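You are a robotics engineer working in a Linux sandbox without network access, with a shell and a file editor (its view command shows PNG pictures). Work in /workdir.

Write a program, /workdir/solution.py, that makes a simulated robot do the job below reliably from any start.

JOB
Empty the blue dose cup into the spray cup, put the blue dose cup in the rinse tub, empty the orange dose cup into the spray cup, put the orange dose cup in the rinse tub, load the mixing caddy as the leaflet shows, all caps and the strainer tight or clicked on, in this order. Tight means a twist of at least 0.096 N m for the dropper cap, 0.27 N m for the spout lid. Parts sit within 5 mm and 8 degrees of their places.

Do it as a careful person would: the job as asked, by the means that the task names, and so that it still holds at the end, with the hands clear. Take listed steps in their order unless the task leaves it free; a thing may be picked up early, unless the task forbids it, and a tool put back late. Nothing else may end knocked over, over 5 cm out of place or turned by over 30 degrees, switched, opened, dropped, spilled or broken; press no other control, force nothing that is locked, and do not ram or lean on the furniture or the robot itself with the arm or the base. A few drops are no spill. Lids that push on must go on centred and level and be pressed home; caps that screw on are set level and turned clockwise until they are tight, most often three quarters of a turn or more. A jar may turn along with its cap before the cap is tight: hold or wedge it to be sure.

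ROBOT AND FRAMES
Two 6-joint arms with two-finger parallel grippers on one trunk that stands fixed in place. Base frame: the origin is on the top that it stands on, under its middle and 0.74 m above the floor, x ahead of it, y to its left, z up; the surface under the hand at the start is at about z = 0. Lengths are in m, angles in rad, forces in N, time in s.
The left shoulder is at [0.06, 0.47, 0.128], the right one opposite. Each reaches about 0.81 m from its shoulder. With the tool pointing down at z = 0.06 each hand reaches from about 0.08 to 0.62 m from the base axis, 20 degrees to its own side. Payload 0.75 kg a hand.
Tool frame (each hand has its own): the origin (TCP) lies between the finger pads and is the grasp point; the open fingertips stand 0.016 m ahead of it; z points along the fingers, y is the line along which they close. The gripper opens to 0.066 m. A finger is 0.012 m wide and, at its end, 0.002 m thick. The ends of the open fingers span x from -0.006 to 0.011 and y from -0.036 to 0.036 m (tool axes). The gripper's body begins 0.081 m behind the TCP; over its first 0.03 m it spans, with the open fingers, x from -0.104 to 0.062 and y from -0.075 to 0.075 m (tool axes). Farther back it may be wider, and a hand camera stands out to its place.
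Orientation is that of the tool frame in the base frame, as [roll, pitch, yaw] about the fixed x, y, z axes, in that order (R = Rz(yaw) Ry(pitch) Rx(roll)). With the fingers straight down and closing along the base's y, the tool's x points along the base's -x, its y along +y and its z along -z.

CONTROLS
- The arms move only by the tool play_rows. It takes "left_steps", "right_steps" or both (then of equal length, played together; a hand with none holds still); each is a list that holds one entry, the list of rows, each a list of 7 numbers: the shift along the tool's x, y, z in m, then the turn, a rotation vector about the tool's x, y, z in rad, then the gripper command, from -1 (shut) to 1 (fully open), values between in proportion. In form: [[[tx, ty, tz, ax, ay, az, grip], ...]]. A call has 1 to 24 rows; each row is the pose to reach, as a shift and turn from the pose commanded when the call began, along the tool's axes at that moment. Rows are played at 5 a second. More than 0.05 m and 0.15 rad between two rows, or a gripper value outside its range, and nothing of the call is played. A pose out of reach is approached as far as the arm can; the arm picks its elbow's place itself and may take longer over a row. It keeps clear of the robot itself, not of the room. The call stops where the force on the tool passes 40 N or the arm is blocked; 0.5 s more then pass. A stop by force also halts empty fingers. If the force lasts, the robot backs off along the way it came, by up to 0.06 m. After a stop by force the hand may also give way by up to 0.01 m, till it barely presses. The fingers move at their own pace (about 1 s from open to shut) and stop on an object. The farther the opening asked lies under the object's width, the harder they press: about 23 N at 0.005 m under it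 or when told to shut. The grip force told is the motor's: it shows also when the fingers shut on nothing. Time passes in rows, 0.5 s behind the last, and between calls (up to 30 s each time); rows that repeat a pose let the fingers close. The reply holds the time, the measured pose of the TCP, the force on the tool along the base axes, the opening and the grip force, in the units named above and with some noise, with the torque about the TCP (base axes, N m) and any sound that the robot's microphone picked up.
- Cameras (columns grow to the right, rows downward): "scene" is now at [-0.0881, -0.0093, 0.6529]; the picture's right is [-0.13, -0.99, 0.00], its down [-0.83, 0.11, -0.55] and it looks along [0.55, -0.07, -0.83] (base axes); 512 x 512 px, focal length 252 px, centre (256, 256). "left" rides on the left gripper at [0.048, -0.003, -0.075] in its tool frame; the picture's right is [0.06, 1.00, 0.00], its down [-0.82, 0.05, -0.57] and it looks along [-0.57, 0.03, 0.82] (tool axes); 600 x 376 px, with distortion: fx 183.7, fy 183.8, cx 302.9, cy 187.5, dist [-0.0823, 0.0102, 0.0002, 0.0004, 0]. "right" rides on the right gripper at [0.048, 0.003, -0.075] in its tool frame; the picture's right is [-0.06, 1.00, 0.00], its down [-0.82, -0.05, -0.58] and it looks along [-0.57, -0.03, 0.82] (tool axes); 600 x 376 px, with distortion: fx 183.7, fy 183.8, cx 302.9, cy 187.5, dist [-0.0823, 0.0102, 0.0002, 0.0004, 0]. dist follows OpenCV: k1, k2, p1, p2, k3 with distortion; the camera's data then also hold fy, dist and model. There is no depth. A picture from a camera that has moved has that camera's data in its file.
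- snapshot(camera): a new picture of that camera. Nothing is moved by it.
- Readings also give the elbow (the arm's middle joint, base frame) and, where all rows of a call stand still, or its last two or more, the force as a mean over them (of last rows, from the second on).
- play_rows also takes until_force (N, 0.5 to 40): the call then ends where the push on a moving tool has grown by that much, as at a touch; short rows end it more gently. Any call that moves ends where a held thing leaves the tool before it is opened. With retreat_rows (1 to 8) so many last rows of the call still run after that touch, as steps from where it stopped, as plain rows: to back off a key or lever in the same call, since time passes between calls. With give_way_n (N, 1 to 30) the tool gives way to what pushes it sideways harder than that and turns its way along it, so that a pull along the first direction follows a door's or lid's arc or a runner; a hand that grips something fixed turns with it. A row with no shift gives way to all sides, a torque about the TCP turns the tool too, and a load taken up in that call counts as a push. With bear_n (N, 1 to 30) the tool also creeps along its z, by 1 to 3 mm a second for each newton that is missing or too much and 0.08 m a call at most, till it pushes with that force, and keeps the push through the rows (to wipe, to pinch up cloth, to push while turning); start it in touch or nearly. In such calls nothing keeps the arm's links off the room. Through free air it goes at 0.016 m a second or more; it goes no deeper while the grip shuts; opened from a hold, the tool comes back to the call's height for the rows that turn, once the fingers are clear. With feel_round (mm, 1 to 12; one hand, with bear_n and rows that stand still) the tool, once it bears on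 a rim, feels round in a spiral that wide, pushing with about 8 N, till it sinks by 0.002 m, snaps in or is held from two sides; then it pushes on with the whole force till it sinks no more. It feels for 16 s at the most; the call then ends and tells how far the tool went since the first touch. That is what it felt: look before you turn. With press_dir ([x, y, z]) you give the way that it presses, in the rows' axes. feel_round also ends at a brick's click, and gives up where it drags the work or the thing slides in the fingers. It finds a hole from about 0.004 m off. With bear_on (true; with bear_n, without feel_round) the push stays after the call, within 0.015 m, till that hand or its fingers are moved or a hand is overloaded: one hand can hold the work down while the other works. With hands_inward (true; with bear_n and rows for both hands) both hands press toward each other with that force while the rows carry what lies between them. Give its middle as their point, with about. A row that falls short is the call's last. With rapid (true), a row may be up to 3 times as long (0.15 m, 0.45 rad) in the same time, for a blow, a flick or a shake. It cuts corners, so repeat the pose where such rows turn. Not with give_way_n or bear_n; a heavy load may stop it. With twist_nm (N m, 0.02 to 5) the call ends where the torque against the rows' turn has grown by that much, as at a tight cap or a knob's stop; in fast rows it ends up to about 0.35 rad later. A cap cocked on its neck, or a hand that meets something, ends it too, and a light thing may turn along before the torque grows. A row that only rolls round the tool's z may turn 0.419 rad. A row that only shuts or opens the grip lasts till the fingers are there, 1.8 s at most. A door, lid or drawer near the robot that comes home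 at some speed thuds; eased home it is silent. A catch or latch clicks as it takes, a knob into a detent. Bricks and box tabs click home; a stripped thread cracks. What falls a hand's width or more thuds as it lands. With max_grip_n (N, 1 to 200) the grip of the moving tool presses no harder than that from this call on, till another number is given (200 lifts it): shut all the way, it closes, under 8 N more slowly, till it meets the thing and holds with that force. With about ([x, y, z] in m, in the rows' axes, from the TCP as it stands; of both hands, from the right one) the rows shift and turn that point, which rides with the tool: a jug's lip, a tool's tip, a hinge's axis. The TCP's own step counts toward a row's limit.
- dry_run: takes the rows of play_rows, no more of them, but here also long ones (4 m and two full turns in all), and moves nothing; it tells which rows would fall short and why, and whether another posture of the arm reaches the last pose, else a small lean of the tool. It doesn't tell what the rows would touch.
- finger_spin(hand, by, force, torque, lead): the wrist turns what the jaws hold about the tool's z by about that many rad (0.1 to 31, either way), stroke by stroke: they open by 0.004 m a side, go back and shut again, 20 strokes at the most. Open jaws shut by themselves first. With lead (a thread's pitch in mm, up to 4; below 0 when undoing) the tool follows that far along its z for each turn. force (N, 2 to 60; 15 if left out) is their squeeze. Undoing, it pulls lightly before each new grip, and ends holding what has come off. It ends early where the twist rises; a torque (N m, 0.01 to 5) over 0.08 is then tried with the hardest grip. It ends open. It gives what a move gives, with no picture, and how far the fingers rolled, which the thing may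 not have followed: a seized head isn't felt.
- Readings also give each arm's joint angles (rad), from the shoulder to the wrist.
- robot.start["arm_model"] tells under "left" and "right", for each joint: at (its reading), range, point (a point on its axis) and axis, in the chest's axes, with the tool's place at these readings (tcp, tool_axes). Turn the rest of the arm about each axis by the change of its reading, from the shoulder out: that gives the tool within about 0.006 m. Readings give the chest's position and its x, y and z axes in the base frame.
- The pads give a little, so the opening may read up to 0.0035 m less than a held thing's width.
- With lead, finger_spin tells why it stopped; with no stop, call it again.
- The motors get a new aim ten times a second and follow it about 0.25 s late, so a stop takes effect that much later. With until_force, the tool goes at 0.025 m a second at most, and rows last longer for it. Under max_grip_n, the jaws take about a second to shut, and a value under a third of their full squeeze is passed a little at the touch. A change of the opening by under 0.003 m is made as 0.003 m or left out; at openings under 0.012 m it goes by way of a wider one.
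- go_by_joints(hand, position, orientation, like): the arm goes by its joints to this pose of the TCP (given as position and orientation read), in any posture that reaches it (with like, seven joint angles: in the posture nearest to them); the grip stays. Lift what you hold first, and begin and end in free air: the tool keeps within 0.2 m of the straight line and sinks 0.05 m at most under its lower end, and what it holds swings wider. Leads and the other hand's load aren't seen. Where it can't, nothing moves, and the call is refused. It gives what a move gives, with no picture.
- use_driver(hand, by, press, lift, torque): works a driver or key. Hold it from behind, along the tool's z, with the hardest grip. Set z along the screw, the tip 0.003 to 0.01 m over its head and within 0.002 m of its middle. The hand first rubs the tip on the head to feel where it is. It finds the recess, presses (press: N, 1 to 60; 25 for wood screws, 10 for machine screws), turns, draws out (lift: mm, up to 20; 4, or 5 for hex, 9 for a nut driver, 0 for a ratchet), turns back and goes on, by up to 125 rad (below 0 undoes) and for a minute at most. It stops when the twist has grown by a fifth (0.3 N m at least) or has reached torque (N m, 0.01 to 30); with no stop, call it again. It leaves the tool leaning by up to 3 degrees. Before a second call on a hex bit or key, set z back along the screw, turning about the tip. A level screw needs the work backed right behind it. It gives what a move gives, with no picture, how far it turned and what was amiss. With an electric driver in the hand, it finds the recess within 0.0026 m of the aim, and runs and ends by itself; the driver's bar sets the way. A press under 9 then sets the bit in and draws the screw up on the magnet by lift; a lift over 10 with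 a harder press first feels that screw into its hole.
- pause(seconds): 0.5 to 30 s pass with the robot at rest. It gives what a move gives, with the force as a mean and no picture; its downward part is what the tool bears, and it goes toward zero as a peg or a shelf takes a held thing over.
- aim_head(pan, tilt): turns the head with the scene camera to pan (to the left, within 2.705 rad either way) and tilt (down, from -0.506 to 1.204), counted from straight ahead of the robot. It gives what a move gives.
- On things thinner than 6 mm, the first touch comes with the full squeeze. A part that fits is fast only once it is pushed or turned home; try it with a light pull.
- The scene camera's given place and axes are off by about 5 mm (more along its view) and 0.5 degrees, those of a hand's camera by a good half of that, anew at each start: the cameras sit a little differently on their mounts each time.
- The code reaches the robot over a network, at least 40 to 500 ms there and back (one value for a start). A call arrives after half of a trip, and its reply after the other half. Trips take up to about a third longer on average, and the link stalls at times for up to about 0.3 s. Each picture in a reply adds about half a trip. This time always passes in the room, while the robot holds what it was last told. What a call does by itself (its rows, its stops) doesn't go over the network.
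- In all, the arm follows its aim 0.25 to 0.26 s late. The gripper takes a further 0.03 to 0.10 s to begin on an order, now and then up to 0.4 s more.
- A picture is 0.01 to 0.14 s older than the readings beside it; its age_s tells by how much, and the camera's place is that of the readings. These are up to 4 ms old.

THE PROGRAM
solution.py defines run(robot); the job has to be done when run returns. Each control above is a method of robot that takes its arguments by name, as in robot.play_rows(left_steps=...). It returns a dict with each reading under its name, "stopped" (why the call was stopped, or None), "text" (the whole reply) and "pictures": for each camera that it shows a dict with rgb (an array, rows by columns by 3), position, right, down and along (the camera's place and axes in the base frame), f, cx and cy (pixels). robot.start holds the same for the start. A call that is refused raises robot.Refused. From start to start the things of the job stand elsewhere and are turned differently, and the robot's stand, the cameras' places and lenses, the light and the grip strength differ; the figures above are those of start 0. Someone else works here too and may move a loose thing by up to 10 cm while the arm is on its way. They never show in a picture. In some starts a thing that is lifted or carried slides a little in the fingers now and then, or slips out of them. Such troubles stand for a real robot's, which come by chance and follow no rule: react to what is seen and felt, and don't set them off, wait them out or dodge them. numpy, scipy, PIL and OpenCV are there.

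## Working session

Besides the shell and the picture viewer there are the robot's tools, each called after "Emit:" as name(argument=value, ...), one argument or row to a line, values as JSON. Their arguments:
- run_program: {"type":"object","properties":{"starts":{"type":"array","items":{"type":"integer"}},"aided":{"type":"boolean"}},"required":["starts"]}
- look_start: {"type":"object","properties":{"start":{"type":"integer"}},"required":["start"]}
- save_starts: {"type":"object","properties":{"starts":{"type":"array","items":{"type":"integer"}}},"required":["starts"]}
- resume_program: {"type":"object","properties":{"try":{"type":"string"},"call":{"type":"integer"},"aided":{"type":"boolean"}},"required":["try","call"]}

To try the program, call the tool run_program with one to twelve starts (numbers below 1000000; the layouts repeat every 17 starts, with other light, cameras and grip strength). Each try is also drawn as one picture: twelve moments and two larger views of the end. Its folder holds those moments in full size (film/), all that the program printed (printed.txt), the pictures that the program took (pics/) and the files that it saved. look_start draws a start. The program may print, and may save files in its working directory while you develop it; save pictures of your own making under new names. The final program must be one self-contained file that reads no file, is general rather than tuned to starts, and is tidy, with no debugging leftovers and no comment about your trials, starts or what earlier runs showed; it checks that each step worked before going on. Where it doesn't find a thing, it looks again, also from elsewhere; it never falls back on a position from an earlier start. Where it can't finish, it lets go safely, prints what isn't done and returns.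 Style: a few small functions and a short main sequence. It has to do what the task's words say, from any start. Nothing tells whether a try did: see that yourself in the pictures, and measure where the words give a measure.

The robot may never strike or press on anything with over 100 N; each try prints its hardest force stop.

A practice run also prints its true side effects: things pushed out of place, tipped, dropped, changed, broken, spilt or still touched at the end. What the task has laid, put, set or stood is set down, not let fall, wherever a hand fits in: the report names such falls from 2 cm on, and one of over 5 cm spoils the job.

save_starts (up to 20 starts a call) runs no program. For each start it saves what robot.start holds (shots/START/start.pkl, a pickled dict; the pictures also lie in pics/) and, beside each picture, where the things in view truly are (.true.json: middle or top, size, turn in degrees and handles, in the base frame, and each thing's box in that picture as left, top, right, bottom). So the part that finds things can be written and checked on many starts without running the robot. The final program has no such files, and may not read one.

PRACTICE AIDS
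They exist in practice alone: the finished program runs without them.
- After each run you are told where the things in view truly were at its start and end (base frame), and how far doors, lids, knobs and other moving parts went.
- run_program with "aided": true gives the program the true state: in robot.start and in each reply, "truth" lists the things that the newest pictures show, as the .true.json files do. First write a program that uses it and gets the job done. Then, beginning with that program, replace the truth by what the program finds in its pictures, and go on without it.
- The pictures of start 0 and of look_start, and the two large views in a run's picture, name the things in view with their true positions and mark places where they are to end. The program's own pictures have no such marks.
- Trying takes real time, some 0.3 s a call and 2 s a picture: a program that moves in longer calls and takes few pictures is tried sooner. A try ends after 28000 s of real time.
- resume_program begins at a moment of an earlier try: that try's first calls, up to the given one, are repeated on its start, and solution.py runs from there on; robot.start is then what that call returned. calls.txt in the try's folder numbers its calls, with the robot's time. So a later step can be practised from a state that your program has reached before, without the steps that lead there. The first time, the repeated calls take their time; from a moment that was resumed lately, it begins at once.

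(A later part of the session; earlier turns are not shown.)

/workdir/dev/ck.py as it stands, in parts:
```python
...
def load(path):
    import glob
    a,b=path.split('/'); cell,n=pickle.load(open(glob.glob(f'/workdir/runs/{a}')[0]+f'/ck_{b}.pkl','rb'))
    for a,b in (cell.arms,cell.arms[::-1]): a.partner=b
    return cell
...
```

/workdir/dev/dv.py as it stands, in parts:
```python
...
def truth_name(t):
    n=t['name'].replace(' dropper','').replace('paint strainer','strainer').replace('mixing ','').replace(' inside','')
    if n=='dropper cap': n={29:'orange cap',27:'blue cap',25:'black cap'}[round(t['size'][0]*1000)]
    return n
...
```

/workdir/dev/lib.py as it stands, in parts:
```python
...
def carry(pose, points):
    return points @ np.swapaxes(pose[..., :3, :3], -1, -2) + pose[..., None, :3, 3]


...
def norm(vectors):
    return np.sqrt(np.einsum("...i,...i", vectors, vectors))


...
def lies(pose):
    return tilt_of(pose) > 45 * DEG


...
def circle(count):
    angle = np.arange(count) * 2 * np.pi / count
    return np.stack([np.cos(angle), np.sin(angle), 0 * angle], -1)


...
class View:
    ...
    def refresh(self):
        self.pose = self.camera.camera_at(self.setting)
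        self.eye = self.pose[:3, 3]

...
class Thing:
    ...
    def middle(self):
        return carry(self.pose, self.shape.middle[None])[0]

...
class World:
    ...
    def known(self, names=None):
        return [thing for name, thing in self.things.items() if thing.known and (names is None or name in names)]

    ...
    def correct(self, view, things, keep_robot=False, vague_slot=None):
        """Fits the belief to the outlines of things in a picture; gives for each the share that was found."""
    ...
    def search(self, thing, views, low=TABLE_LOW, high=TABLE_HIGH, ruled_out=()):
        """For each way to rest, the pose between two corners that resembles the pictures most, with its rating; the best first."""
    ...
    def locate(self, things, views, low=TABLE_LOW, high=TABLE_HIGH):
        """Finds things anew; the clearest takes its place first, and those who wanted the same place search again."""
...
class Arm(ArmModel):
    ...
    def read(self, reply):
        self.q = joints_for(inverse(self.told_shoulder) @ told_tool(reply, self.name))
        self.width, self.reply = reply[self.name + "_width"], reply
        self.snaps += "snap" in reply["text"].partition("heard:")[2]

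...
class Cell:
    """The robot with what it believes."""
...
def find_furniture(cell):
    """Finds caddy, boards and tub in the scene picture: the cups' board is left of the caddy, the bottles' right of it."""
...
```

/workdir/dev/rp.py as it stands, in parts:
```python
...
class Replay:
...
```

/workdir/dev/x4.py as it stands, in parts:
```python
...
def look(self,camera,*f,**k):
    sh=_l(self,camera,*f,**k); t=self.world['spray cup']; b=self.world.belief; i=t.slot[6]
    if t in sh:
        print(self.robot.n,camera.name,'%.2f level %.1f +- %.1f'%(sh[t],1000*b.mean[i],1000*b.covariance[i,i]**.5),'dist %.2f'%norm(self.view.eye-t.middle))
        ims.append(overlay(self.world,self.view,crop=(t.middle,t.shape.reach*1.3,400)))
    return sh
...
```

View /workdir/runs/043_start30/pics/000_scene.png

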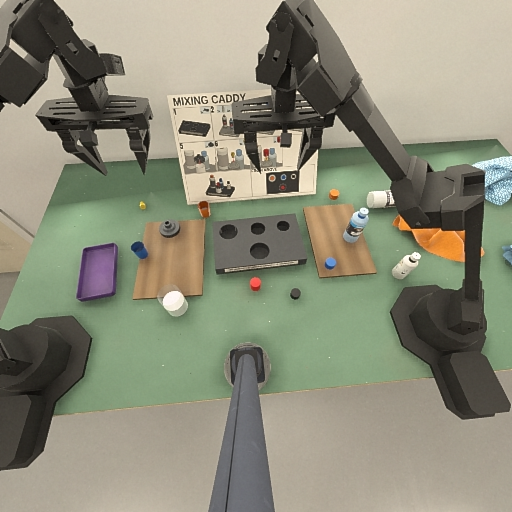

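```bash
cd /workdir/dev; export OMP_NUM_THREADS=1; cat tr.py | head -120; ls ../runs | tail -50 | tr '\n' ' '; df -h /workdir | tail -1
```

```text
# dev: tracing, checkpoints
from dv import *
import os,traceback,functools
T0=time.time()
LOG=open('out.txt','a',buffering=1) if os.path.basename(os.getcwd())!='dev' else sys.stdout
G={'R':None,'cell':None,'depth':0,'npic':0}
def note(*a):
    R=G['R']; print(f"[{R.n if R else 0:4d}]"+'  '*G['depth'],*a,file=LOG)
class Rec:
    def __init__(s,robot,n=0):
        s.r=robot; s.n=n; s.log=[('start',{},robot.start)]; s.start=robot.start; s.Refused=robot.Refused; s.truth={}; s.last=robot.start
    def __getattr__(s,n):
        def f(**k):
            try: r=getattr(s.r,n)(**k)
            except s.Refused as e: note('REFUSED',n,k.get('hand'),str(e)[:150]); raise
            s.n+=1; s.last=r
            s.log.append((n,k,{a:b for a,b in r.items() if a!='pictures'}))
            if r.get('stopped'): note('STOPPED',r['stopped'])
            t=r.get('text','')
            for line in t.split('\n'):
                if not line.startswith(('clock','left_','right_','chest','head','taken','stops so far','right joints','left joints')) and line.strip(): note('TEXT',line[:200])
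            for x in r.get('truth') or []:
                if isinstance(x,dict) and 'name' in x:
                    try: s.truth[truth_name(x)]=x
                    except Exception: pass
            return r
        return f
    def save(s): pickle.dump(s.log,open('log.pkl','wb'))
def short(x):
    if isinstance(x,(Thing,ArmModel,Head)): return x.name
    if isinstance(x,Grip): return f'grip(w{x.width*1000:.0f},l{np.arctan2(-x.pose[0,2],-x.pose[2,2])/DEG:.0f})'
    if isinstance(x,Hold): return f'hold({x.arm.name},{short(x.grip)},{len(x.poses) if x.poses.ndim>2 else 1})'
    if isinstance(x,Seat): return f'seat({short(x.base)},{x.pose[:3,3].round(3)})'
    if isinstance(x,(float,np.floating)): return f'{x:.4g}'
    if isinstance(x,np.ndarray): return str(x.round(3)) if x.size<=6 else ('P'+str(x[:3,3].round(3)) if x.shape==(4,4) else '..')
    if isinstance(x,(Cell,World)): return ''
    if isinstance(x,(tuple,list)): return '('+','.join(short(y) for y in x[:6])+')'
    if isinstance(x,(str,int,bool,type(None))): return str(x)
    return type(x).__name__
def wrap(owner,name,result=False):
    f=getattr(owner,name)
    @functools.wraps(f)
    def g(*a,**k):
        note(name,*[short(x) for x in a],*[f'{p}={short(x)}' for p,x in k.items()]); G['depth']+=1
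        try: r=f(*a,**k)
        except Trouble as e:
            if not getattr(e,'told',0): note('TROUBLE',e); e.told=1
            raise
        finally: G['depth']-=1
        if result: note(' ->',short(r))
        return r
    setattr(owner,name,g)
    if owner is lib: globals()[name]=g
def abbr(n): w=n.split(); return w[0][:5] if len(w)==1 else w[0][:3]+'_'+w[1][:3]
_look=Cell.look
def look(self,camera,*focus,vague=False):
    w=self.world; before={t:t.local_pose for t in w.known()}; tool0=camera.tool if camera is not w.head else None
    sh=_look(self,camera,*focus,vague=vague); v=self.view; G['npic']+=1; n=G['R'].n
    mv={t:gap(p,t.local_pose) for t,p in before.items()}
    note('look',camera.name,'' if tool0 is None else 'dtool '+str((gap(tool0,camera.tool)[:3]*1000).round(1)),' '.join(f"{abbr(t.name)}:{100*x:.0f}"+(f"({norm(mv[t][:3])*1000:.1f},{norm(mv[t][3:])/DEG:.1f})" if norm(mv[t][:3])>.001 or norm(mv[t][3:])>DEG else '') for t,x in sh.items() if x<.5 and t.name!='leaflet' or t in focus or t.holder or norm(mv[t][:3])>.001 or norm(mv[t][3:])>DEG))
    if G.get('ov',True):
        os.makedirs('ov',exist_ok=True); cv2.imwrite(f'ov/{n:04d}_{camera.name}.jpg',overlay(w,v,1.5)[...,::-1],[1,85])
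    return sh
Cell.look=look
_settle=Arm.settle
def settle(self,tool,*a,**k):
    n=G['R'].n; r=_settle(self,tool,*a,**k); g=gap(tool,self.tool); note('settle',self.name,'calls',G['R'].n-n,'err',(g[:3]*1000).round(1),(g[3:]*1000).round(0)); return r
Arm.settle=settle
_sf=Arm.set_fingers
def sf(self,*a,**k):
    t=self.tool; r=_sf(self,*a,**k); note('fingers',self.name,short(a),'->',self.width,self.reply[self.name+'_finger_force'],'moved',(gap(t,self.tool)[:3]*1000).round(1)); return r
Arm.set_fingers=sf
def checkpoint(cell,tag):
    R=cell.robot; cell.robot=None
    for a in cell.arms: a.robot=None
    pickle.dump((cell,R.n),open(f'ck_{tag}.pkl','wb')); cell.robot=R
    for a in cell.arms: a.robot=R
    note('CHECKPOINT',tag,'call',R.n)
def begin(robot,ck=None):
    if ck:
        cell,n=pickle.load(open(ck if ck.startswith('/') else '/workdir/runs/'+ck,'rb')); R=Rec(robot,n); cell.robot=R
        for a in cell.arms:
            q=a.q; a.robot=R; a.learned=np.clip(a.learned,-.003,.003) if 'old' in G else a.learned
            if a.name+'_position' in robot.start: a.read(robot.start)
            if norm(q-a.q)>.03: print('RESUME MISMATCH',a.name,q-a.q); G['R']=R; a.guess_command()
        for a,b in (cell.arms,cell.arms[::-1]): a.partner=b
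        G['R']=R
    else:
        R=G['R']=Rec(robot); cell=Cell(R)
    G['cell']=cell
    return cell
def guarded(f):
    def run(robot):
        t0=time.time()
        try: f(robot)
        except Exception: s=traceback.format_exc(); note(s); print(s[-600:])
        finally:
            G['R'].save(); print('real',round(time.time()-t0),'cpu',round(time.process_time()),'calls',G['R'].n)
    return run
def truth_gap(thing):
    x=G['R'].truth.get(thing.name.replace('capped ',''))
    return x and (np.round(1000*(np.array(x.get('centre',x.get('top')))-thing.middle),1),'tilt',x.get('tilt'),round(tilt_of(thing.pose)/DEG,1))
for n in('pick','inspect','survey','set_down','let_go','stopover','find','tour','recover','park','pour','press','make_room'): wrap(lib,n,n in('inspect','stopover'))

_follow=Arm.follow
def follow(self,waypoints,*a,**k):
    q0=self.q; le=self.learned.copy(); r=_follow(self,waypoints,*a,**k)
    if r and k.get('free',True) and k.get('push') is None:
        held=[t.name for t in G['cell'].world.known() if t.holder is self] if G['cell'] else []
        pickle.dump((self.name,q0,np.array(waypoints),self.q,le,held),open('moves.pkl','ab'))
    return r
Arm.follow=follow
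def tr(n): x=G['R'].truth.get(n); return x and (x['centre'],x['yaw'],x['tilt'],x.get('foot_top_z'))
for n in('screw_on','approach','lower'): wrap(lib,n,n=='lower')
_stroke=lib.stroke
def stroke(cell,cap,twist,count,*a):
    r=_stroke(cell,cap,twist,count,*a); jar=cap.base and cap.base.name
    note('stroke',count,short(twist.grip),'resisted',r,'cap',(cap.middle*1000).round(1),'tilt',round(tilt_of(cap.pose)/DEG,1),tr(cap.name),jar and tr(jar)); return r
lib.stroke=stroke
_ho=lib.hollowness
037_start13 037_start2 037_start3 037_start6 037_start7 037_start8 037_start9 038_start1 039_start1 040_start1 040_start18 040_start23 040_start25 040_start8 041_start20 041_start21 041_start22 041_start28 041_start29 041_start31 041_start32 041_start33 041_start34 041_start35 041_start40 041_start42 042_start22 042_start33 042_start34 042_start36 042_start37 042_start38 042_start40 042_start41 042_start42 042_start43 042_start44 042_start47 043_start19 043_start27 043_start30 043_start36 043_start38 043_start39 043_start40 043_start45 043_start46 043_start48 043_start49 043_start50 /dev/vda        252G   14G   68G  17% /
```

```bash
cd /workdir; cat src/p5_motion.py src/p8_closing.py
```

```text
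# ---------------------------------------------------------------- moving an arm

STIFFNESS = np.array([43, 265, 227, 10, 37, 10])
HOME = np.array([0, -0.45, 1.65, 0, 1.9, 0])


def subdivided(waypoints, pace):
    """The joint waypoints after the first, with more between them so that the tool steps no farther than the pace."""
    steps = []
    for start, end in zip(waypoints[:-1], waypoints[1:]):
        tools = link_poses(np.linspace(start, end, 9))[2]
        ways = gap(tools[:-1], tools[1:])
        count = 8 * max(norm(ways[:, :3]).max(), norm(ways[:, 3:]).max() / 3, np.abs(end - start).max() / 50) / pace
        steps.append(np.linspace(start, end, int(count) + 2)[1:])
    return np.concatenate(steps)


def straight(start, end, spacing=0.01):
    """Poses on the straight way from one pose to another, the first left out."""
    way = gap(start, end)
    count = int(max(norm(way[:3]), norm(way[3:]) / 8) / spacing) + 1
    return start @ nudge(np.linspace(0, 1, count + 1)[1:, None] * way)


def told_tool(reply, side):
    return pose_of(reply[side + "_position"], Rotation.from_euler("xyz", reply[side + "_orientation"]).as_matrix())


class Arm(ArmModel):
    """Drives an arm so that it comes to rest where it should, in spite of its joints' friction."""

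    def __init__(self, robot, belief, name):
        super().__init__(belief, name, inverse(told_tool(robot.start, name)) @ told_camera(robot.start["pictures"][name]))
        self.robot, self.opening, self.learned, self.snaps = robot, OPENING, np.zeros((2, 6)), 0
        self.partner = self.stopped = self.grip = None
        self.read(robot.start)
        self.guess_command()

    def read(self, reply):
        self.q = joints_for(inverse(self.told_shoulder) @ told_tool(reply, self.name))
        self.width, self.reply = reply[self.name + "_width"], reply
        self.snaps += "snap" in reply["text"].partition("heard:")[2]

    def nominal_tool(self, q):
        return self.told_shoulder @ link_poses(q)[2]

    def guess_command(self):
        """At the start and after any stop, the commanded pose is only roughly known."""
        self.command, self.adrift = np.minimum(self.q + self.lead(self.q, 0), JOINTS_HIGH + 0.03), True

    def fix_command(self):
        """Makes the commanded pose known by commanding it as a whole, which the robot may refuse near the other arm."""
        tool = self.nominal_tool(self.command)
        with suppress(self.robot.Refused):
            self.read(self.robot.go_by_joints(hand=self.name, position=tool[:3, 3].tolist(), like=self.reply[self.name + "_joint angles"],
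                                              orientation=Rotation.from_matrix(tool[:3, :3]).as_euler("xyz").tolist()))
            self.adrift = False

    def send(self, commands, **options):
        """Plays joint commands as rows; false if the robot stopped on the way."""
        if self.adrift:
            self.fix_command()
        commands = subdivided([self.command, *commands], 0.044)
        for first in range(0, len(commands), 24):
            batch = commands[first:first + 24]
            rows = np.c_[gap(self.nominal_tool(self.command), self.nominal_tool(batch)), np.full(len(batch), 2 * self.opening / OPENING - 1)]
            self.read(self.robot.play_rows(**{self.name + "_steps": [rows.tolist()]}, **options))
            self.partner.read(self.reply)
            self.command = batch[-1]
            if self.reply["stopped"] or "out of reach" in self.reply["text"]:
                self.stopped = self.reply["stopped"] or "out of reach"
                self.guess_command()
                self.partner.guess_command()
                return False
        return True

    def is_near_body(self, q, opening):
        """Whether the hand comes so near the robot's own body that the robot may refuse to go there."""
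        hand = np.concatenate([carry(pose, shape.skin) for shape, pose in self.bodies(q, opening)[:-2]], -2)
        return clearance(hand, FIXTURES).min(-1) < 0.039

    def is_allowed(self, tool, opening, spare):
        """Asks whether the robot would let the hand take a pose, with some room to spare."""
        if not self.is_near_body(self.joints_to(tool), opening):
            return True
        if abs(self.width - opening) > 4 * MM:
            self.set_fingers(opening)
        nearer = shift(*spare * unit((self.told_shoulder - tool)[:3, 3] * (1, 1, 0))) @ tool
        row = [*gap(self.nominal_tool(self.command), self.nominal_tool(self.joints_to(nearer))), 2 * opening / OPENING - 1]
        return "no clear posture" not in self.robot.dry_run(**{self.name + "_steps": [[row]]})["text"]

    def lead(self, q, way):
        """How far a command has to lie beyond each joint to move it down (-1), to hold it (0) or to move it up (1)."""
        shoulder = max(0.015 * np.sin(q[1] + q[2]) + 0.018 * np.sin(q[1] + UPPER_BEND), 0.004)
        sag = np.array([0, -shoulder, -0.008, 0, 0, 0]) + self.learned[0]
        friction = np.array([0.003, 0.9 * shoulder, 0.008, 0.002, 0.003, 0.003]) + self.learned[1]
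        return sag + way * friction

    def jacobian(self):
        """Shift and turn of the TCP, in the base's axes, for each joint."""
        tools = self.nominal_tool(self.q + 1e-6 * np.eye(7, 6))
        return np.kron(np.eye(2), tools[-1, :3, :3]) @ gap(tools[-1], tools[:-1]).T / 1e-6

    def follow(self, waypoints, pace=0.035, free=True, push=None, **options):
        """Goes through joint waypoints. In free air it learns the friction; in touch it can keep pushing with a force."""
        bias = 0 if push is None else self.jacobian()[:3].T @ push / STIFFNESS
        least = np.array([0.5, 0.7, 0.7, 1, 1, 2]) * (0.001 if push is None else 0.004)
        way, previous, commands = np.zeros(6), self.q, []
        for q in subdivided([self.q, *waypoints], pace):
            moves = np.abs(q - previous) > least
            way, previous = np.where(moves, np.sign(q - previous), way), np.where(moves, q, previous)
            commands.append(q + self.lead(q, way) + bias)
        arrived = self.send(commands + commands[-1:] * 2 + [q + self.lead(q, 0) + bias], **options)
        if arrived and free and push is None:
            self.learned = np.clip(self.learned + np.array([0.3 * way ** 2, 0.12 * way]) * (q - self.q), [[-0.04], [-0.003]], [[0.04], [0.004]])
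        return arrived

    def go(self, waypoints, pace, **options):
        if not self.follow(waypoints, pace, **options):
            raise Trouble(f"the {self.name} arm was stopped: {self.stopped}")

    def glide(self, tool, pace=0.02, **options):
        """Moves the tool on a straight line."""
        path = self.joints_to(straight(self.tool, tool, min(pace, 0.01)))
        if (limit_room(path) < -0.05).any():
            raise Trouble(f"the {self.name} arm cannot reach there")
        self.go(path, pace, **options)

    def settle(self, tool, tolerance, point=(0, 0, 0), pace=0.02):
        """Goes straight to a pose and corrects until a point of the tool is near enough to where it should be; height counts half."""
        for _ in range(6):
            self.glide(tool, pace)
            miss = carry(self.tool, np.array([point])) - carry(tool, np.array([point]))
            if norm(miss[0] * (1, 1, 0.5)) < tolerance and norm(gap(tool, self.tool)[3:]) < 15 * tolerance:
                break

    def set_fingers(self, opening, force=200):
        self.opening = np.clip(opening, 0, OPENING)
        self.send([self.command] * 4, max_grip_n=force)


def limit_room(q):
    """How far joints stay inside their limits; an elbow that is too straight counts less, as it hardly moves the hand."""
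    over_low = np.maximum(q - JOINTS_LOW, (q - JOINTS_LOW) * (1, 1, 0.25, 1, 1, 1))
    return np.minimum(over_low, JOINTS_HIGH - q).min(-1)


def room(world, arm, q, width=None, load=None, without=()):
    """For each set of joint readings, the gap between the arm, with a load (thing, pose in the tool), and all else."""
    bodies = arm.bodies(q, max(arm.width, arm.opening) if width is None else width)[:-1]
    points = [carry(pose, shape.skin) for shape, pose in bodies]
    padding = [np.full(len(shape.skin), 0 if i < len(FINGERS) else 5 * MM) for i, (shape, _) in enumerate(bodies)]
    without = [*without, world.load_of(arm)]
    if load:
        points.append(carry(arm.tool_at(q) @ load[1], load[0].shape.skin))
        padding.append(np.zeros(len(load[0].shape.skin)))
        without.append(load[0])
    points = np.concatenate(points, -2)
    gaps = np.minimum(clearance(points, world.bodies(without) + arm.partner.bodies()), points[..., 2] - world.unseen_height)
    return (np.minimum(gaps, TABLE_HIGH[0] - points[..., 0]) - np.concatenate(padding)).min(-1)


def effort(start, end):
    return norm((end - start) * (1, 1, 0.8, 0.4, 0.4, 0.2))


def levelled(arm, path, load_pose):
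    """A joint path with the tool turned as little as is needed to keep its load upright."""
    tools = arm.tool_at(path)
    loads = tools @ load_pose
    righting = Rotation.from_rotvec(unit(np.cross(loads[:, :3, 2], UP)) * tilt_of(loads)[:, None])
    return arm.joints_to(pose_of(tools[:, :3, 3], righting.as_matrix() @ tools[:, :3, :3]))


def detours(arm, goal):
    """Ways round, the short ones first: up from the start, in toward the arm's easy reach, and out and down to the goal."""
    random, ends, routes = np.random.default_rng(0), arm.tool_at(np.array([arm.q, goal])), []
    shoulder = arm.told_shoulder[:3, 3]
    easy = shoulder + 0.36 * unit((ends[:, :3, 3].mean(0) - shoulder) * (1, 1, 0)) + 0.08 * UP
    for _ in range(300):
        lifted = shift(z=random.uniform(0, 0.16, 2)) @ ends
        drawn_in = shift(*(random.random() * (random.normal(easy, 0.05) - lifted[:, :3, 3])).T) @ lifted
        stops = arm.joints_to(np.array([lifted[0], *drawn_in, lifted[1]]))
        routes.append([q for q in stops if random.random() < 0.65 and limit_room(q) > -0.05] or [HOME])
    yield from sorted(routes, key=lambda route: effort(np.array([arm.q, *route]), np.array([*route, goal])).sum())


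def plan_path(world, arm, goal, load, wanted):
    """A joint path to a goal that keeps a cup upright and, but for its ends, keeps a wanted gap to everything."""
    if limit_room(goal) < -0.05:
        return None
    margin = room(world, arm, np.array([arm.q, goal]), load=load) - 2 * MM
    if margin[1] < -8 * MM:
        return None
    for route in chain([[]], detours(arm, goal)):
        path = subdivided([arm.q, *route, goal], 0.02)
        if load and load[0].name in OPEN_CUPS:
            path = levelled(arm, path, load[1])
            if limit_room(path).min() < -0.05 or np.abs(np.diff([arm.q, *path], axis=0)).max() > 0.5:
                continue
        places = arm.tool_at(path)[:, :3, 3]
        from_ends = norm(places[:, None] - [arm.tool[:3, 3], places[-1]])
        needed = np.minimum((margin + 0.2 * np.maximum(from_ends - 0.01, 0)).min(-1), wanted)
        if all((room(world, arm, path[first::4], load=load) >= needed[first::4]).all() for first in range(min(4, len(path)))):
            return path if load and load[0].name in OPEN_CUPS else [*route, goal]
    return None


def travel(world, arm, *goals):
    """Moves an arm by its joints, round all that stands in the way, to the first of some goals that it can get to."""
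    load = world.load_of(arm) and (world.load_of(arm), world.load_of(arm).local_pose)
    for wanted, goal in product((0.02, 0.007), goals):
        path = plan_path(world, arm, goal, load, wanted)
        if path is not None:
            return arm.go(path, 0.022 if load or wanted < 0.02 else 0.035)
    raise Trouble(f"no clear way for the {arm.name} arm")


def viewpoints(world, arm, target, distance, earlier, side):
    """Joint readings from which the hand's camera sees a point, from a given side, and if possible unlike earlier ones."""
    tilt, heading, roll, farther = grid(np.array([5, 20, 35, 50, 62, 75]) * DEG, np.arange(0, 360, 30) * DEG,
                                        np.arange(0, 360, 45) * DEG, [1, 1.4, 2]).T
    q = arm.joints_to(shift(*target) @ turn(Z, heading) @ turn(Y, np.pi - tilt) @ turn(Z, roll) @ shift(-0.02, 0, -distance * farther))
    costs = effort(arm.q, q) + 8 * farther + np.where((limit_room(q) > 0.05) & (np.abs(q[:, 3::2]) < (1.7, 2.3)).all(-1), 0, np.inf)
    if side is not None:
        costs[unit(arm.camera_at(q)[:, :3, 3] - target) @ side < 0.65] = np.inf
    if len(earlier):
        costs -= 2 * norm(q[:, None] - np.array(earlier)).min(-1).clip(0, 1.5)
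    bodies = [(shape, pose) for shape, pose in world.bodies() + arm.partner.bodies()
              if shape.distance(carry(inverse(pose), target[None])) > 0.012]
    for candidate in q[cheapest(costs)]:
        if not hidden(arm.camera_at(candidate)[:3, 3], target[None], bodies, 0.01)[0] and room(world, arm, candidate) > 0.02:
            yield candidate


# ---------------------------------------------------------------- screwing and clicking

STROKE_AZIMUTHS, FEED_PER_AZIMUTH = 11, 0.12 * MM


def side_grips(name, heights):
    return [grip for height in heights for grip in grips(name, height, 8, (60, 50, 70, 80, -60, -70, -80, -90))]


def twist_grips(name, height, depth):
    return grips(name, height, depth, (0, 10, -10, 20, -20), slack=10) + grips(name, height, depth, (30, -30), cost=1.2, slack=10)


SIDE_GRIPS = {"reducer": side_grips("reducer", (55, 80, 105)), "gloss": side_grips("gloss", (45, 62, 80)),
              "paint": side_grips("paint", (38, 48, 60)), "spray cup": side_grips("spray cup", (38, 47, 56))}
TWIST_GRIPS = {**{name: twist_grips(name, 12, 8) for name in DROPPER_CAPS},
               "spout lid": twist_grips("spout lid", 7, 9)}


def longest_run(fine):
    """The longest row of fine azimuths, clockwise."""
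    runs = np.split(np.arange(2 * len(fine)), np.nonzero(~np.tile(fine, 2))[0])
    return max((run[fine[run % len(fine)]] for run in runs), key=len)[::-1] % len(fine)


def twist_choices(world, arm, jar, cap):
    """For each grip on a cap: joint readings at all azimuths, which of them are possible, and the arm's surface there."""
    for grip in TWIST_GRIPS[cap.name]:
        q = arm.joints_to(cap.pose @ AZIMUTHS @ grip.pose)
        fine = limit_room(q) > 0
        if fine.sum() > 2:
            fine[fine] = room(world, arm, q[fine], grip.opening, without=[jar, cap]) > 1.5 * MM
            yield grip, fine, np.concatenate([carry(pose, shape.skin) for shape, pose in arm.bodies(q, grip.opening)[:-1]], -2)


def side_holds(world, arm, jar, cap):
    """The least awkward ways to hold a jar by its side, a few for each grip."""
    for grip in SIDE_GRIPS[jar.name]:
        tools = jar.pose @ AZIMUTHS @ grip.pose
        q = arm.joints_to(np.array([tools, tools @ shift(z=-0.04)]))
        fine = np.nonzero((limit_room(q) > 0).all(0))[0]
        if len(fine):
            fine = fine[room(world, arm, q[:, fine], grip.opening, without=[jar, cap]).min(0) > 1.5 * MM]
        for azimuth in fine[np.argsort(posture_cost(q[0, fine]))][:5:2]:
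            yield Hold(arm, grip, AZIMUTHS[azimuth] @ grip.pose), q[0, azimuth]


def plan_twist(world, jar, cap):
    """One arm's hold on a jar and the other's on its cap that leave room for long strokes."""
    best = (-np.inf, None, None)
    for twister, holder in (world.arms, world.arms[::-1]):
        choices = list(twist_choices(world, twister, jar, cap))
        for hold, q in side_holds(world, holder, jar, cap):
            bodies = holder.bodies(q, hold.grip.width)[:-1]
            for grip, fine, skin in choices:
                costs = grip.cost + posture_cost(q) / 2 + world.whims()
                if 2 * np.log(np.clip(len(longest_run(fine)), 1, STROKE_AZIMUTHS)) - costs <= best[0]:
                    continue
                gaps = np.zeros(len(fine))
                gaps[fine] = clearance(skin[fine], bodies).min(-1)
                for margin, bonus in ((25 * MM, 0), (15 * MM, -0.7), (7 * MM, -2)):
                    run = longest_run(gaps > margin)[:STROKE_AZIMUTHS]
                    score = 2 * np.log(len(run)) - costs + bonus if len(run) > 2 else -np.inf
                    if score > best[0]:
                        best = score, hold, Hold(twister, grip, AZIMUTHS[run] @ grip.pose)
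    return best


def entry_to(world, cap, twist):
    """The azimuth of a twisting hold, and the slant, at which the hand has most room to come and go."""
    number, slant = grid(np.arange(len(twist.poses)), np.array([0, 20, -20, 35, -35, 50, -50]) * DEG).T
    tools = cap.pose @ twist.poses[number.astype(int)]
    q = twist.arm.joints_to(tools @ standoff(np.array([[0.02], [0.05]]), slant))
    gaps = np.minimum(room(world, twist.arm, q, twist.grip.opening, without=[cap]), 8 * MM + 0.3 * np.minimum(limit_room(q), 0)).min(0)
    best = np.argmax(gaps - 2 * MM * np.abs(slant) - 0.03 * MM * np.abs(number - number.mean()))
    return int(number[best]), slant[best]


def swing(cap, twist, goal):
    """Turns the open hand round the cap to one of its azimuths."""
    q = twist.arm.joints_to(cap.pose @ twist.poses)
    now = effort(twist.arm.q, q).argmin()
    twist.arm.go(q[np.linspace(now, goal, abs(goal - now) + 1).round().astype(int)], 0.03)


def stroke(cell, cap, twist, count, upright, torque):
    """Grips the cap and turns it through a number of azimuths, easing it toward a pose; true if its torque was reached."""
    arm = twist.arm
    swing(cap, twist, 0)
    confirm(cell, arm, cap)
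    arm.settle(cap.pose @ twist.poses[0], 1.2 * MM)
    squeeze(arm, cap, twist.grip)
    way_back = gap(cap.pose, upright) * (1, 1, 0, 1, 1, 0)
    way_back *= min(0.7, 2 * MM / (norm(way_back[:2]) + 1e-9))
    shares = np.linspace(0, 1, count + 1)[1:, None]
    tools = cap.pose @ nudge(shares * way_back) @ shift(z=-FEED_PER_AZIMUTH * np.arange(count)) @ twist.poses[1:count + 1]
    resisted = not arm.follow(subdivided([arm.q, *arm.joints_to(tools)], 0.032)[:21], free=False, twist_nm=torque)
    if resisted and "torque" not in arm.stopped:
        raise Trouble(f"the {arm.name} arm was stopped: {arm.stopped}")
    arm.follow([arm.q], free=False)
    arm.set_fingers(twist.grip.opening)
    cap.turned += count * 10 * DEG
    cap.jostle()
    confirm(cell, arm, cap)
    return resisted


def screw_on(cell, jar, cap):
    """Holds a jar with one hand and turns the cap on it with the other, until it resists in two strokes running."""
    world, upright = cell.world, along(cap.pose[:3, 3], jar.pose[:3, 2], cap.pose[:3, 0])
    _, hold, twist = plan_twist(world, jar, cap)
    if not hold:
        raise Trouble(f"there is no room for both hands at the {jar.name}")
    approach(cell, jar, hold)
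    squeeze(hold.arm, jar, hold.grip)
    jar.jostle()
    entry, twist.slant = entry_to(world, cap, twist)
    approach(cell, cap, Hold(twist.arm, twist.grip, twist.poses[entry], twist.slant))
    resisted, enough = 0, cap.turned + 1200 * DEG
    while resisted < 2 and cap.turned < enough:
        count = min(len(twist.poses) - 1, 3 if resisted else STROKE_AZIMUTHS)
        resisted = (resisted + 1) * stroke(cell, cap, twist, count, upright, THREADS[jar.name].torque)
    swing(cap, twist, entry)
    for hand in twist, hold:
        back_off(hand.arm, hand.grip.opening, hand.slant)
        world.unsettle(jar)
        cell.look(hand.arm, jar, cap)
        cell.rest(hand.arm)
    overlap = jar.shape.height - Seat(jar, np.eye(4)).miss(cap)[Z]
    if resisted < 2 or (cap.turned < 270 * DEG and overlap < THREADS[jar.name].tight - 2.5 * MM):
        raise Trouble(f"the {cap.name} does not get tight")


def close(cell, jar, cap):
    """Sets a cap on its jar, where both hands can get at it, and screws it tight; the two are then one thing."""
    world, overlap = cell.world, THREADS[jar.name].loose
    seat = Seat(jar, shift(z=jar.shape.height - overlap), overlap)

    def cost():
        with imagined(cap, seat):
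            return 5.5 - plan_twist(world, jar, cap)[0]

    if cap.base is not jar:
        cap.turned = 0
        if not cap.holder:
            make_room(cell, jar, cost)
    if not cap.turned:
        put(cell, cap, seat)
    screw_on(cell, jar, cap)
    jar.name = "capped " + jar.name
    world.unsettle(jar)
    del world.things[cap.name]


def press(cell, part, snapped):
    """Pushes on a part's top with the shut fingertips, harder and harder until it has snapped home."""
    world = cell.world
    holds = [shift(z=part.shape.height) @ turn(Y, np.pi + lean * DEG) @ FINGERTIPS for lean in (0, 12, -12, 24, -24)]
    costs = np.array([[holding_costs(world, arm, part, Seat(None, part.pose), hold, AJAR) + number / 2
                       for number, hold in enumerate(holds)] for arm in world.arms])
    if not np.isfinite(costs.min()):
        raise Trouble(f"neither hand can press on the {part.name}")
    side, number, azimuth = np.unravel_index(costs.argmin(), costs.shape)
    arm, hold = world.arms[side], AZIMUTHS[azimuth] @ holds[number]
    hover(cell, arm, part, hold)
    for force in 8, 14, 19, 24, 28:
        home = snapped()
        arm.go([arm.joints_to(shift(z=-2 * MM) @ part.pose @ hold)], 0.004, push=-force * UP)
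        if home:
            break
    part.jostle()
    lift_off(cell, arm)


def click_on(cell, part, seat):
    """Sets a part in its place and presses it home."""
    before = cell.arms[0].snaps

    def snapped():
        return cell.arms[0].snaps > before

    put(cell, part, seat)
    press(cell, part, snapped)
    if not (snapped() or inspect(cell, part) > SURE_SHARE and seat.miss(part)[Z] < -2 * MM):
        raise Trouble(f"the {part.name} does not click on")
```

```bash
cd /workdir/dev; export OMP_NUM_THREADS=1; cat > x5.py <<'EOF'
# rebuilds the survey's views of a logged run and pickles them with the truth
from rp import *
import re
def survey_views(run):
    R=Replay(run,0); cell=Cell(R); w=cell.world; T={}
    txt=open(R.d+'/out.txt').read(); last=int(re.search(r'\[ *(\d+)\] +find ',txt).group(1))
    views=[]; cnt={'left':0,'right':0}
    for n,(name,k,r) in enumerate(R.log):
        for x in r.get('truth') or []:
            if isinstance(x,dict) and 'name' in x:
                try: T.setdefault(truth_name(x),x)
                except Exception: pass
        if n==0 or n>last: continue
        if name=='snapshot':
            R.n=n-1
            if k['camera']=='scene': views.append(find_furniture(cell))
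            else:
                arm=cell.arms[k['camera']=='right']; cell.look(arm,vague=cnt[arm.name]<3); cnt[arm.name]+=1; views.append(cell.view)
        elif 'left_position' in r:
            for a in cell.arms: a.read(r)
    w.correct(views[0],w.known())
    for v in views: v.refresh()
    w.locate([w[n] for n in FLOOR_HEIGHTS if not w[n].known],views)
    w.locate([w['leaflet']],views,low=w['caddy'].middle[:2]+(0.08,-0.4))
    cell.robot=None
    for a in cell.arms: a.robot=None
    return cell,views,T
if __name__=='__main__':
    os.makedirs('/tmp/sv',exist_ok=True)
    for run in sys.argv[1:]:
        t=time.time(); pickle.dump(survey_views(run),open(f'/tmp/sv/{run}.pkl','wb')); print(run,time.time()-t,flush=True)
EOF
(python3 x5.py 043_start30 043_start19 043_start27 043_start36 043_start38 043_start39 043_start40 043_start45 043_start46 043_start48 043_start49 043_start50 > /tmp/o1 2>&1 &
python3 x5.py 042_start22 042_start33 042_start34 042_start37 042_start41 042_start42 042_start43 042_start44 042_start47 041_start20 041_start21 041_start28 041_start29 041_start31 041_start35 > /tmp/o2 2>&1; wait); cat /tmp/o1 /tmp/o2
```

```text
043_start30 4.5637712478637695
043_start19 3.912210464477539
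043_start27 3.9028260707855225
043_start36 4.102243423461914
043_start38 4.199253082275391
043_start39 4.135238409042358
043_start40 3.971496105194092
043_start45 4.167853116989136
043_start46 3.979665517807007
043_start48 4.11742901802063
043_start49 4.190857172012329
043_start50 4.129241466522217
042_start22 5.172875881195068
042_start33 4.107900857925415
042_start34 4.291083097457886
042_start37 3.9853973388671875
042_start41 4.082778215408325
042_start42 4.016353607177734
042_start43 4.297431707382202
042_start44 4.38509726524353
042_start47 4.044975996017456
041_start20 4.390255928039551
041_start21 4.443370580673218
041_start28 4.781707525253296
041_start29 4.075419902801514
041_start31 4.302719831466675
041_start35 4.348261594772339
```

```bash
cd /workdir/dev; export OMP_NUM_THREADS=1; cat > x6.py <<'EOF'
# rating of each part at its true place and the best elsewhere
from rp import *
for run in sys.argv[1:]:
    cell,views,T=pickle.load(open(f'/tmp/sv/{run}.pkl','rb')); w=cell.world; out=[]
    cen={n:np.array(x.get('centre',x.get('top'))) for n,x in T.items()}
    def mid(n,p): return carry(p,SHAPES[n].middle[None])[0]
    def who(p): 
        n=min((n for n in PARTS if n in cen),key=lambda n:norm(cen[n][:2]-p[:2])); return n[:7] if norm(cen[n][:2]-p[:2])<.07 else str(p[:2].round(2))
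    for n in PARTS:
        t=w[n]
        if n not in cen: out.append(n+':?'); continue
        good=w.search(t,views,cen[n][:2]-.025,cen[n][:2]+.025); bad=w.search(t,views,ruled_out=[cen[n]+d for d in [(0,0,0),*(.025*circle(6))]])
        g=good[0][1] if good else 0; b=bad[0][1] if bad else 0
        if g-b<.25 or g<.5 or b>.45: out.append(f"{n}: {g:.2f}{'L' if good and lies(good[0][0]) else ''} vs "+' '.join(f"{r:.2f}{'L' if lies(p) else ''}@{who(mid(n,p))}" for p,r in bad))
    print(run,int(run.split('start')[1])%17,' | '.join(out),flush=True)
EOF
R=$(ls /tmp/sv | sed 's/.pkl//'); (python3 x6.py $(echo "$R" | head -14) > /tmp/o1 2>&1 &
python3 x6.py $(echo "$R" | tail -n +15) > /tmp/o2 2>&1; wait); cat /tmp/o1 /tmp/o2
```

```text
041_start20 3 paint: 0.54 vs 0.36@reducer 0.31L@reducer | spray cup: 0.60L vs 0.54@reducer 0.44L@reducer | orange dose cup: 0.79 vs 0.53L@[ 0.34 -0.57] 0.49@[ 0.34 -0.54] | spout lid: 0.43 vs 0.29@reducer | orange cap: 0.74 vs 0.56@orange  0.42L@orange  | blue cap: 0.84 vs 0.54@blue do 0.45L@blue do | black cap: 0.58 vs 0.47@[ 0.33 -0.13] 0.39L@[ 0.33 -0.13]
041_start21 4 spray cup: 0.78 vs 0.58@reducer 0.47L@reducer | blue dose cup: 0.89 vs 0.46@blue ca 0.36L@blue ca | orange dose cup: 0.88 vs 0.55L@[ 0.4  -0.62] 0.52@[ 0.39 -0.59] | spout lid: 0.43 vs 0.34@reducer | orange cap: 0.80 vs 0.65@orange  0.54L@orange  | blue cap: 0.87 vs 0.62@blue do 0.55L@blue do | black cap: 0.57L vs 0.43@[ 0.34 -0.18] 0.37L@[ 0.34 -0.17]
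041_start28 11 spray cup: 0.75 vs 0.54@reducer 0.48L@orange  | orange dose cup: 0.85 vs 0.51@[ 0.37 -0.44] 0.49L@[ 0.36 -0.44] | spout lid: 0.49 vs 0.30@reducer | orange cap: 0.69L vs 0.62@orange  0.55L@orange  | blue cap: 0.87 vs 0.53@blue do 0.48L@blue do | black cap: 0.67 vs 0.44@[ 0.37 -0.09] 0.43L@spout l
041_start29 12 paint: 0.57 vs 0.37@spray c 0.34L@reducer | spray cup: 0.81 vs 0.69L@reducer 0.56@reducer | blue dose cup: 0.82 vs 0.48@blue ca 0.32L@blue ca | orange dose cup: 0.87 vs 0.48L@[ 0.25 -0.67] 0.45@[ 0.3  -0.59] | spout lid: 0.50 vs 0.31@reducer | orange cap: 0.73 vs 0.61@orange  0.48L@orange  | blue cap: 0.86 vs 0.63@blue do 0.56L@blue do | black cap: 0.62 vs 0.43@spout l 0.43L@spout l
041_start31 14 reducer: 0.48 vs 0.26@[0.54 0.03] 0.25L@paint | paint: 0.53 vs 0.34@spray c 0.22L@gloss | spray cup: 0.74 vs 0.50@gloss 0.39L@[0.53 0.12] | spout lid: 0.47 vs 0.26@gloss | orange cap: 0.73 vs 0.61@orange  0.48L@orange  | blue cap: 0.87 vs 0.59@blue do 0.51L@blue do | black cap: 0.48 vs 0.44@[ 0.37 -0.17] 0.37L@[ 0.37 -0.09]
041_start35 1 reducer: 0.53 vs 0.33L@[ 0.7  -0.65] 0.21@[ 0.71 -0.65] | spout lid: 0.48 vs 0.31@[ 0.72 -0.51] | orange cap: 0.60L vs 0.63@orange  0.47L@orange  | blue cap: 0.87 vs 0.65@blue do 0.55L@blue do | black cap: 0.56 vs 0.43@[ 0.32 -0.14] 0.39L@[ 0.32 -0.14]
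042_start22 5 spray cup: 0.80 vs 0.59@reducer 0.48L@[ 0.53 -0.18] | orange dose cup: 0.82 vs 0.49@[ 0.38 -0.44] 0.48L@[ 0.37 -0.44] | spout lid: 0.44 vs 0.25@reducer | orange cap: 0.74 vs 0.62@orange  0.51L@orange  | blue cap: 0.87 vs 0.56@blue do 0.52L@blue do | black cap: 0.65 vs 0.43@[ 0.37 -0.08] 0.38L@[ 0.37 -0.08]
042_start33 16 spray cup: 0.66 vs 0.51@reducer 0.43L@reducer | spout lid: 0.50 vs 0.35@reducer | orange cap: 0.73 vs 0.60@orange  0.51L@orange  | blue cap: 0.88 vs 0.58@blue do 0.52L@blue do | black cap: 0.60 vs 0.51L@spout l 0.48@spout l
042_start34 0 spray cup: 0.66 vs 0.54@reducer 0.44L@reducer | blue dose cup: 0.91 vs 0.48@blue ca 0.29L@blue ca | spout lid: 0.43 vs 0.34@reducer | orange cap: 0.46 vs 0.61@orange  0.59L@orange  | blue cap: 0.86 vs 0.66@blue do 0.54L@blue do | black cap: 0.58 vs 0.43@spout l 0.42L@spout l
042_start37 3 reducer: 0.55 vs 0.31L@[ 0.7  -0.58] 0.25@[ 0.5  -0.12] | spray cup: 0.59L vs 0.48@reducer 0.43L@[ 0.49 -0.25] | orange dose cup: 0.89 vs 0.50L@[ 0.19 -0.62] 0.44@[ 0.2 -0.6] | spout lid: 0.46 vs 0.29@reducer | orange cap: 0.62 vs 0.64@orange  0.53L@orange  | blue cap: 0.85 vs 0.49@blue do 0.43L@blue do | black cap: 0.61 vs 0.47@spout l 0.45L@spout l
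042_start41 7 blue dose cup: 0.77 vs 0.47@blue ca 0.31L@blue ca | orange dose cup: 0.83 vs 0.50@[ 0.37 -0.44] 0.49L@[ 0.38 -0.45] | spout lid: 0.47 vs 0.30@reducer | orange cap: 0.79 vs 0.61@orange  0.56L@orange  | blue cap: 0.88 vs 0.46@blue do 0.41L@blue do | black cap: 0.66 vs 0.45@[ 0.37 -0.07] 0.38L@[ 0.37 -0.07]
042_start42 8 reducer: 0.52 vs 0.32L@[ 0.7  -0.66] 0.25@[0.51 0.02] | gloss: 0.48 vs 0.22@reducer 0.21L@[ 0.7  -0.64] | spray cup: 0.74 vs 0.49@gloss 0.47L@[ 0.48 -0.27] | spout lid: 0.44 vs 0.29@reducer | orange cap: 0.64 vs 0.52@orange  0.46L@orange  | blue cap: 0.86 vs 0.56@blue do 0.50L@blue do | black cap: 0.60 vs 0.48@[ 0.32 -0.18] 0.40L@[ 0.32 -0.17]
042_start43 9 spray cup: 0.81 vs 0.52@reducer 0.48L@[ 0.53 -0.22] | orange dose cup: 0.75 vs 0.52@orange  0.47L@[ 0.24 -0.58] | orange cap: 0.86 vs 0.49@orange  0.45L@orange  | blue cap: 0.89 vs 0.54@blue do 0.52L@blue do | black cap: 0.63L vs 0.48@[ 0.36 -0.08] 0.43L@spout l
042_start44 10 paint: 0.59 vs 0.38@spray c 0.29L@[ 0.7  -0.69] | spray cup: 0.82 vs 0.54@reducer 0.44L@reducer | blue dose cup: 0.87 vs 0.46@blue ca 0.38L@blue ca | orange dose cup: 0.88 vs 0.52@[ 0.34 -0.54] 0.48L@orange  | spout lid: 0.50 vs 0.32@[ 0.72 -0.64] | orange cap: 0.76 vs 0.60@orange  0.53L@orange  | blue cap: 0.86 vs 0.62@blue do 0.52L@blue do | black cap: 0.64 vs 0.46@[ 0.33 -0.11] 0.44L@spout l
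042_start47 13 spray cup: 0.80 vs 0.73L@reducer 0.59@reducer | blue dose cup: 0.87 vs 0.46@blue ca 0.31L@blue ca | orange dose cup: 0.90 vs 0.48@orange  0.42L@[ 0.28 -0.54] | spout lid: 0.52 vs 0.28@reducer | orange cap: 0.79 vs 0.64@orange  0.60L@orange  | blue cap: 0.88 vs 0.59@blue do 0.52L@blue do | black cap: 0.66 vs 0.42@[ 0.36 -0.13] 0.40L@spout l
043_start19 2 spray cup: 0.75 vs 0.52@reducer 0.46L@[ 0.52 -0.11] | orange dose cup: 0.81 vs 0.47@[ 0.4  -0.46] 0.47L@[ 0.4  -0.47] | spout lid: 0.49 vs 0.37@reducer | orange cap: 0.60 vs 0.58@orange  0.54L@orange  | blue cap: 0.88 vs 0.60@blue do 0.53L@blue do | black cap: 0.66 vs 0.48@[ 0.37 -0.04] 0.40L@[ 0.36 -0.03]
043_start27 10 paint: 0.61 vs 0.36@spray c 0.29L@[ 0.7  -0.69] | spray cup: 0.81 vs 0.59@reducer 0.51L@reducer | blue dose cup: 0.85 vs 0.46@blue ca 0.35L@blue ca | orange dose cup: 0.87 vs 0.53@[ 0.33 -0.54] 0.46L@[ 0.23 -0.55] | spout lid: 0.48 vs 0.31@[ 0.71 -0.69] | orange cap: 0.78 vs 0.60@orange  0.54L@orange  | blue cap: 0.87 vs 0.60@blue do 0.53L@blue do | black cap: 0.61 vs 0.43@[ 0.33 -0.03] 0.41L@spout l
043_start30 13 spray cup: 0.74 vs 0.77L@reducer 0.60@reducer | blue dose cup: 0.86 vs 0.46@blue ca 0.30L@blue ca | orange cap: 0.73 vs 0.60@orange  0.55L@orange  | blue cap: 0.90 vs 0.59@blue do 0.52L@blue do | black cap: 0.69 vs 0.47@[ 0.36 -0.13] 0.40L@spout l
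043_start36 2 spray cup: 0.74 vs 0.52L@[ 0.53 -0.13] 0.48@reducer | orange dose cup: 0.83 vs 0.50@[ 0.39 -0.46] 0.47L@[ 0.4  -0.47] | spout lid: 0.47 vs 0.35@reducer | orange cap: 0.57 vs 0.61@orange  0.54L@orange  | blue cap: 0.86 vs 0.57@blue do 0.51L@blue do | black cap: 0.60 vs 0.48@[ 0.36 -0.04] 0.47L@spout l
043_start38 4 spray cup: 0.77 vs 0.61@reducer 0.49L@[0.54 0.05] | blue dose cup: 0.88 vs 0.46@blue ca 0.32L@blue ca | orange dose cup: 0.91 vs 0.49L@[ 0.24 -0.7 ] 0.44@[ 0.25 -0.65] | spout lid: 0.45 vs 0.35@reducer | orange cap: 0.70 vs 0.70@orange  0.56L@orange  | blue cap: 0.86 vs 0.65@blue do 0.56L@blue do | black cap: 0.56L vs 0.45@[ 0.34 -0.18] 0.41L@spout l
043_start39 5 spray cup: 0.79 vs 0.58@reducer 0.49L@[ 0.53 -0.18] | orange dose cup: 0.85 vs 0.49L@[ 0.36 -0.44] 0.48@[ 0.37 -0.44] | spout lid: 0.46 vs 0.25@gloss | orange cap: 0.72 vs 0.62@orange  0.52L@orange  | blue cap: 0.86 vs 0.61@blue do 0.56L@blue do | black cap: 0.62 vs 0.44@[ 0.37 -0.08] 0.38L@[ 0.37 -0.08]
043_start40 6 spray cup: 0.83 vs 0.63L@reducer 0.45@reducer | blue dose cup: 0.85 vs 0.48@blue ca 0.29L@blue ca | orange dose cup: 0.81 vs 0.46@[ 0.39 -0.55] 0.43L@[ 0.24 -0.63] | spout lid: 0.46 vs 0.28@reducer | orange cap: 0.80 vs 0.59@orange  0.51L@orange  | blue cap: 0.89 vs 0.62@blue do 0.54L@blue do | black cap: 0.61 vs 0.50@[ 0.37 -0.13] 0.47L@spout l
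043_start45 11 spray cup: 0.74 vs 0.58@reducer 0.48L@reducer | orange dose cup: 0.84 vs 0.48L@[ 0.36 -0.44] 0.48@[ 0.37 -0.44] | spout lid: 0.52 vs 0.29@reducer | orange cap: 0.65L vs 0.65@orange  0.58L@orange  | blue cap: 0.86 vs 0.52@blue do 0.45L@blue do | black cap: 0.66 vs 0.49L@spout l 0.47@spout l
043_start46 12 spray cup: 0.84 vs 0.71L@reducer 0.59@reducer | blue dose cup: 0.79 vs 0.48@blue ca 0.33L@blue ca | orange dose cup: 0.84 vs 0.51@[ 0.3  -0.59] 0.49L@[ 0.29 -0.59] | spout lid: 0.48 vs 0.30@reducer | orange cap: 0.73 vs 0.54@orange  0.45L@[ 0.3  -0.58] | blue cap: 0.89 vs 0.51@blue do 0.47L@blue do | black cap: 0.62 vs 0.45@[ 0.39 -0.18] 0.44L@spout l
043_start48 14 reducer: 0.49 vs 0.24@[0.54 0.03] 0.22L@paint | paint: 0.58 vs 0.39@spray c 0.21L@reducer | orange dose cup: 0.90 vs 0.46L@[ 0.24 -0.68] 0.46@[ 0.29 -0.6 ] | spout lid: 0.49 vs 0.26@reducer | orange cap: 0.65 vs 0.66@orange  0.52L@orange  | blue cap: 0.85 vs 0.50@blue do 0.47L@blue do | black cap: 0.35 vs 0.40@[ 0.37 -0.12] 0.39L@spout l
043_start49 15 reducer: 0.49 vs 0.27@[0.53 0.12] | spray cup: 0.74 vs 0.56L@[ 0.54 -0.19] 0.48@gloss | spout lid: 0.49 vs 0.29@reducer | orange cap: 0.72 vs 0.56@orange  0.44L@orange  | blue cap: 0.86 vs 0.50@blue do 0.45L@blue do | black cap: 0.71 vs 0.49@spout l 0.46L@spout l
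043_start50 16 spray cup: 0.66 vs 0.53@reducer 0.43L@reducer | spout lid: 0.49 vs 0.34@reducer | orange cap: 0.66 vs 0.60@orange  0.50L@orange  | blue cap: 0.86 vs 0.56@blue do 0.50L@blue do | black cap: 0.60 vs 0.49L@spout l 0.47@spout l
```

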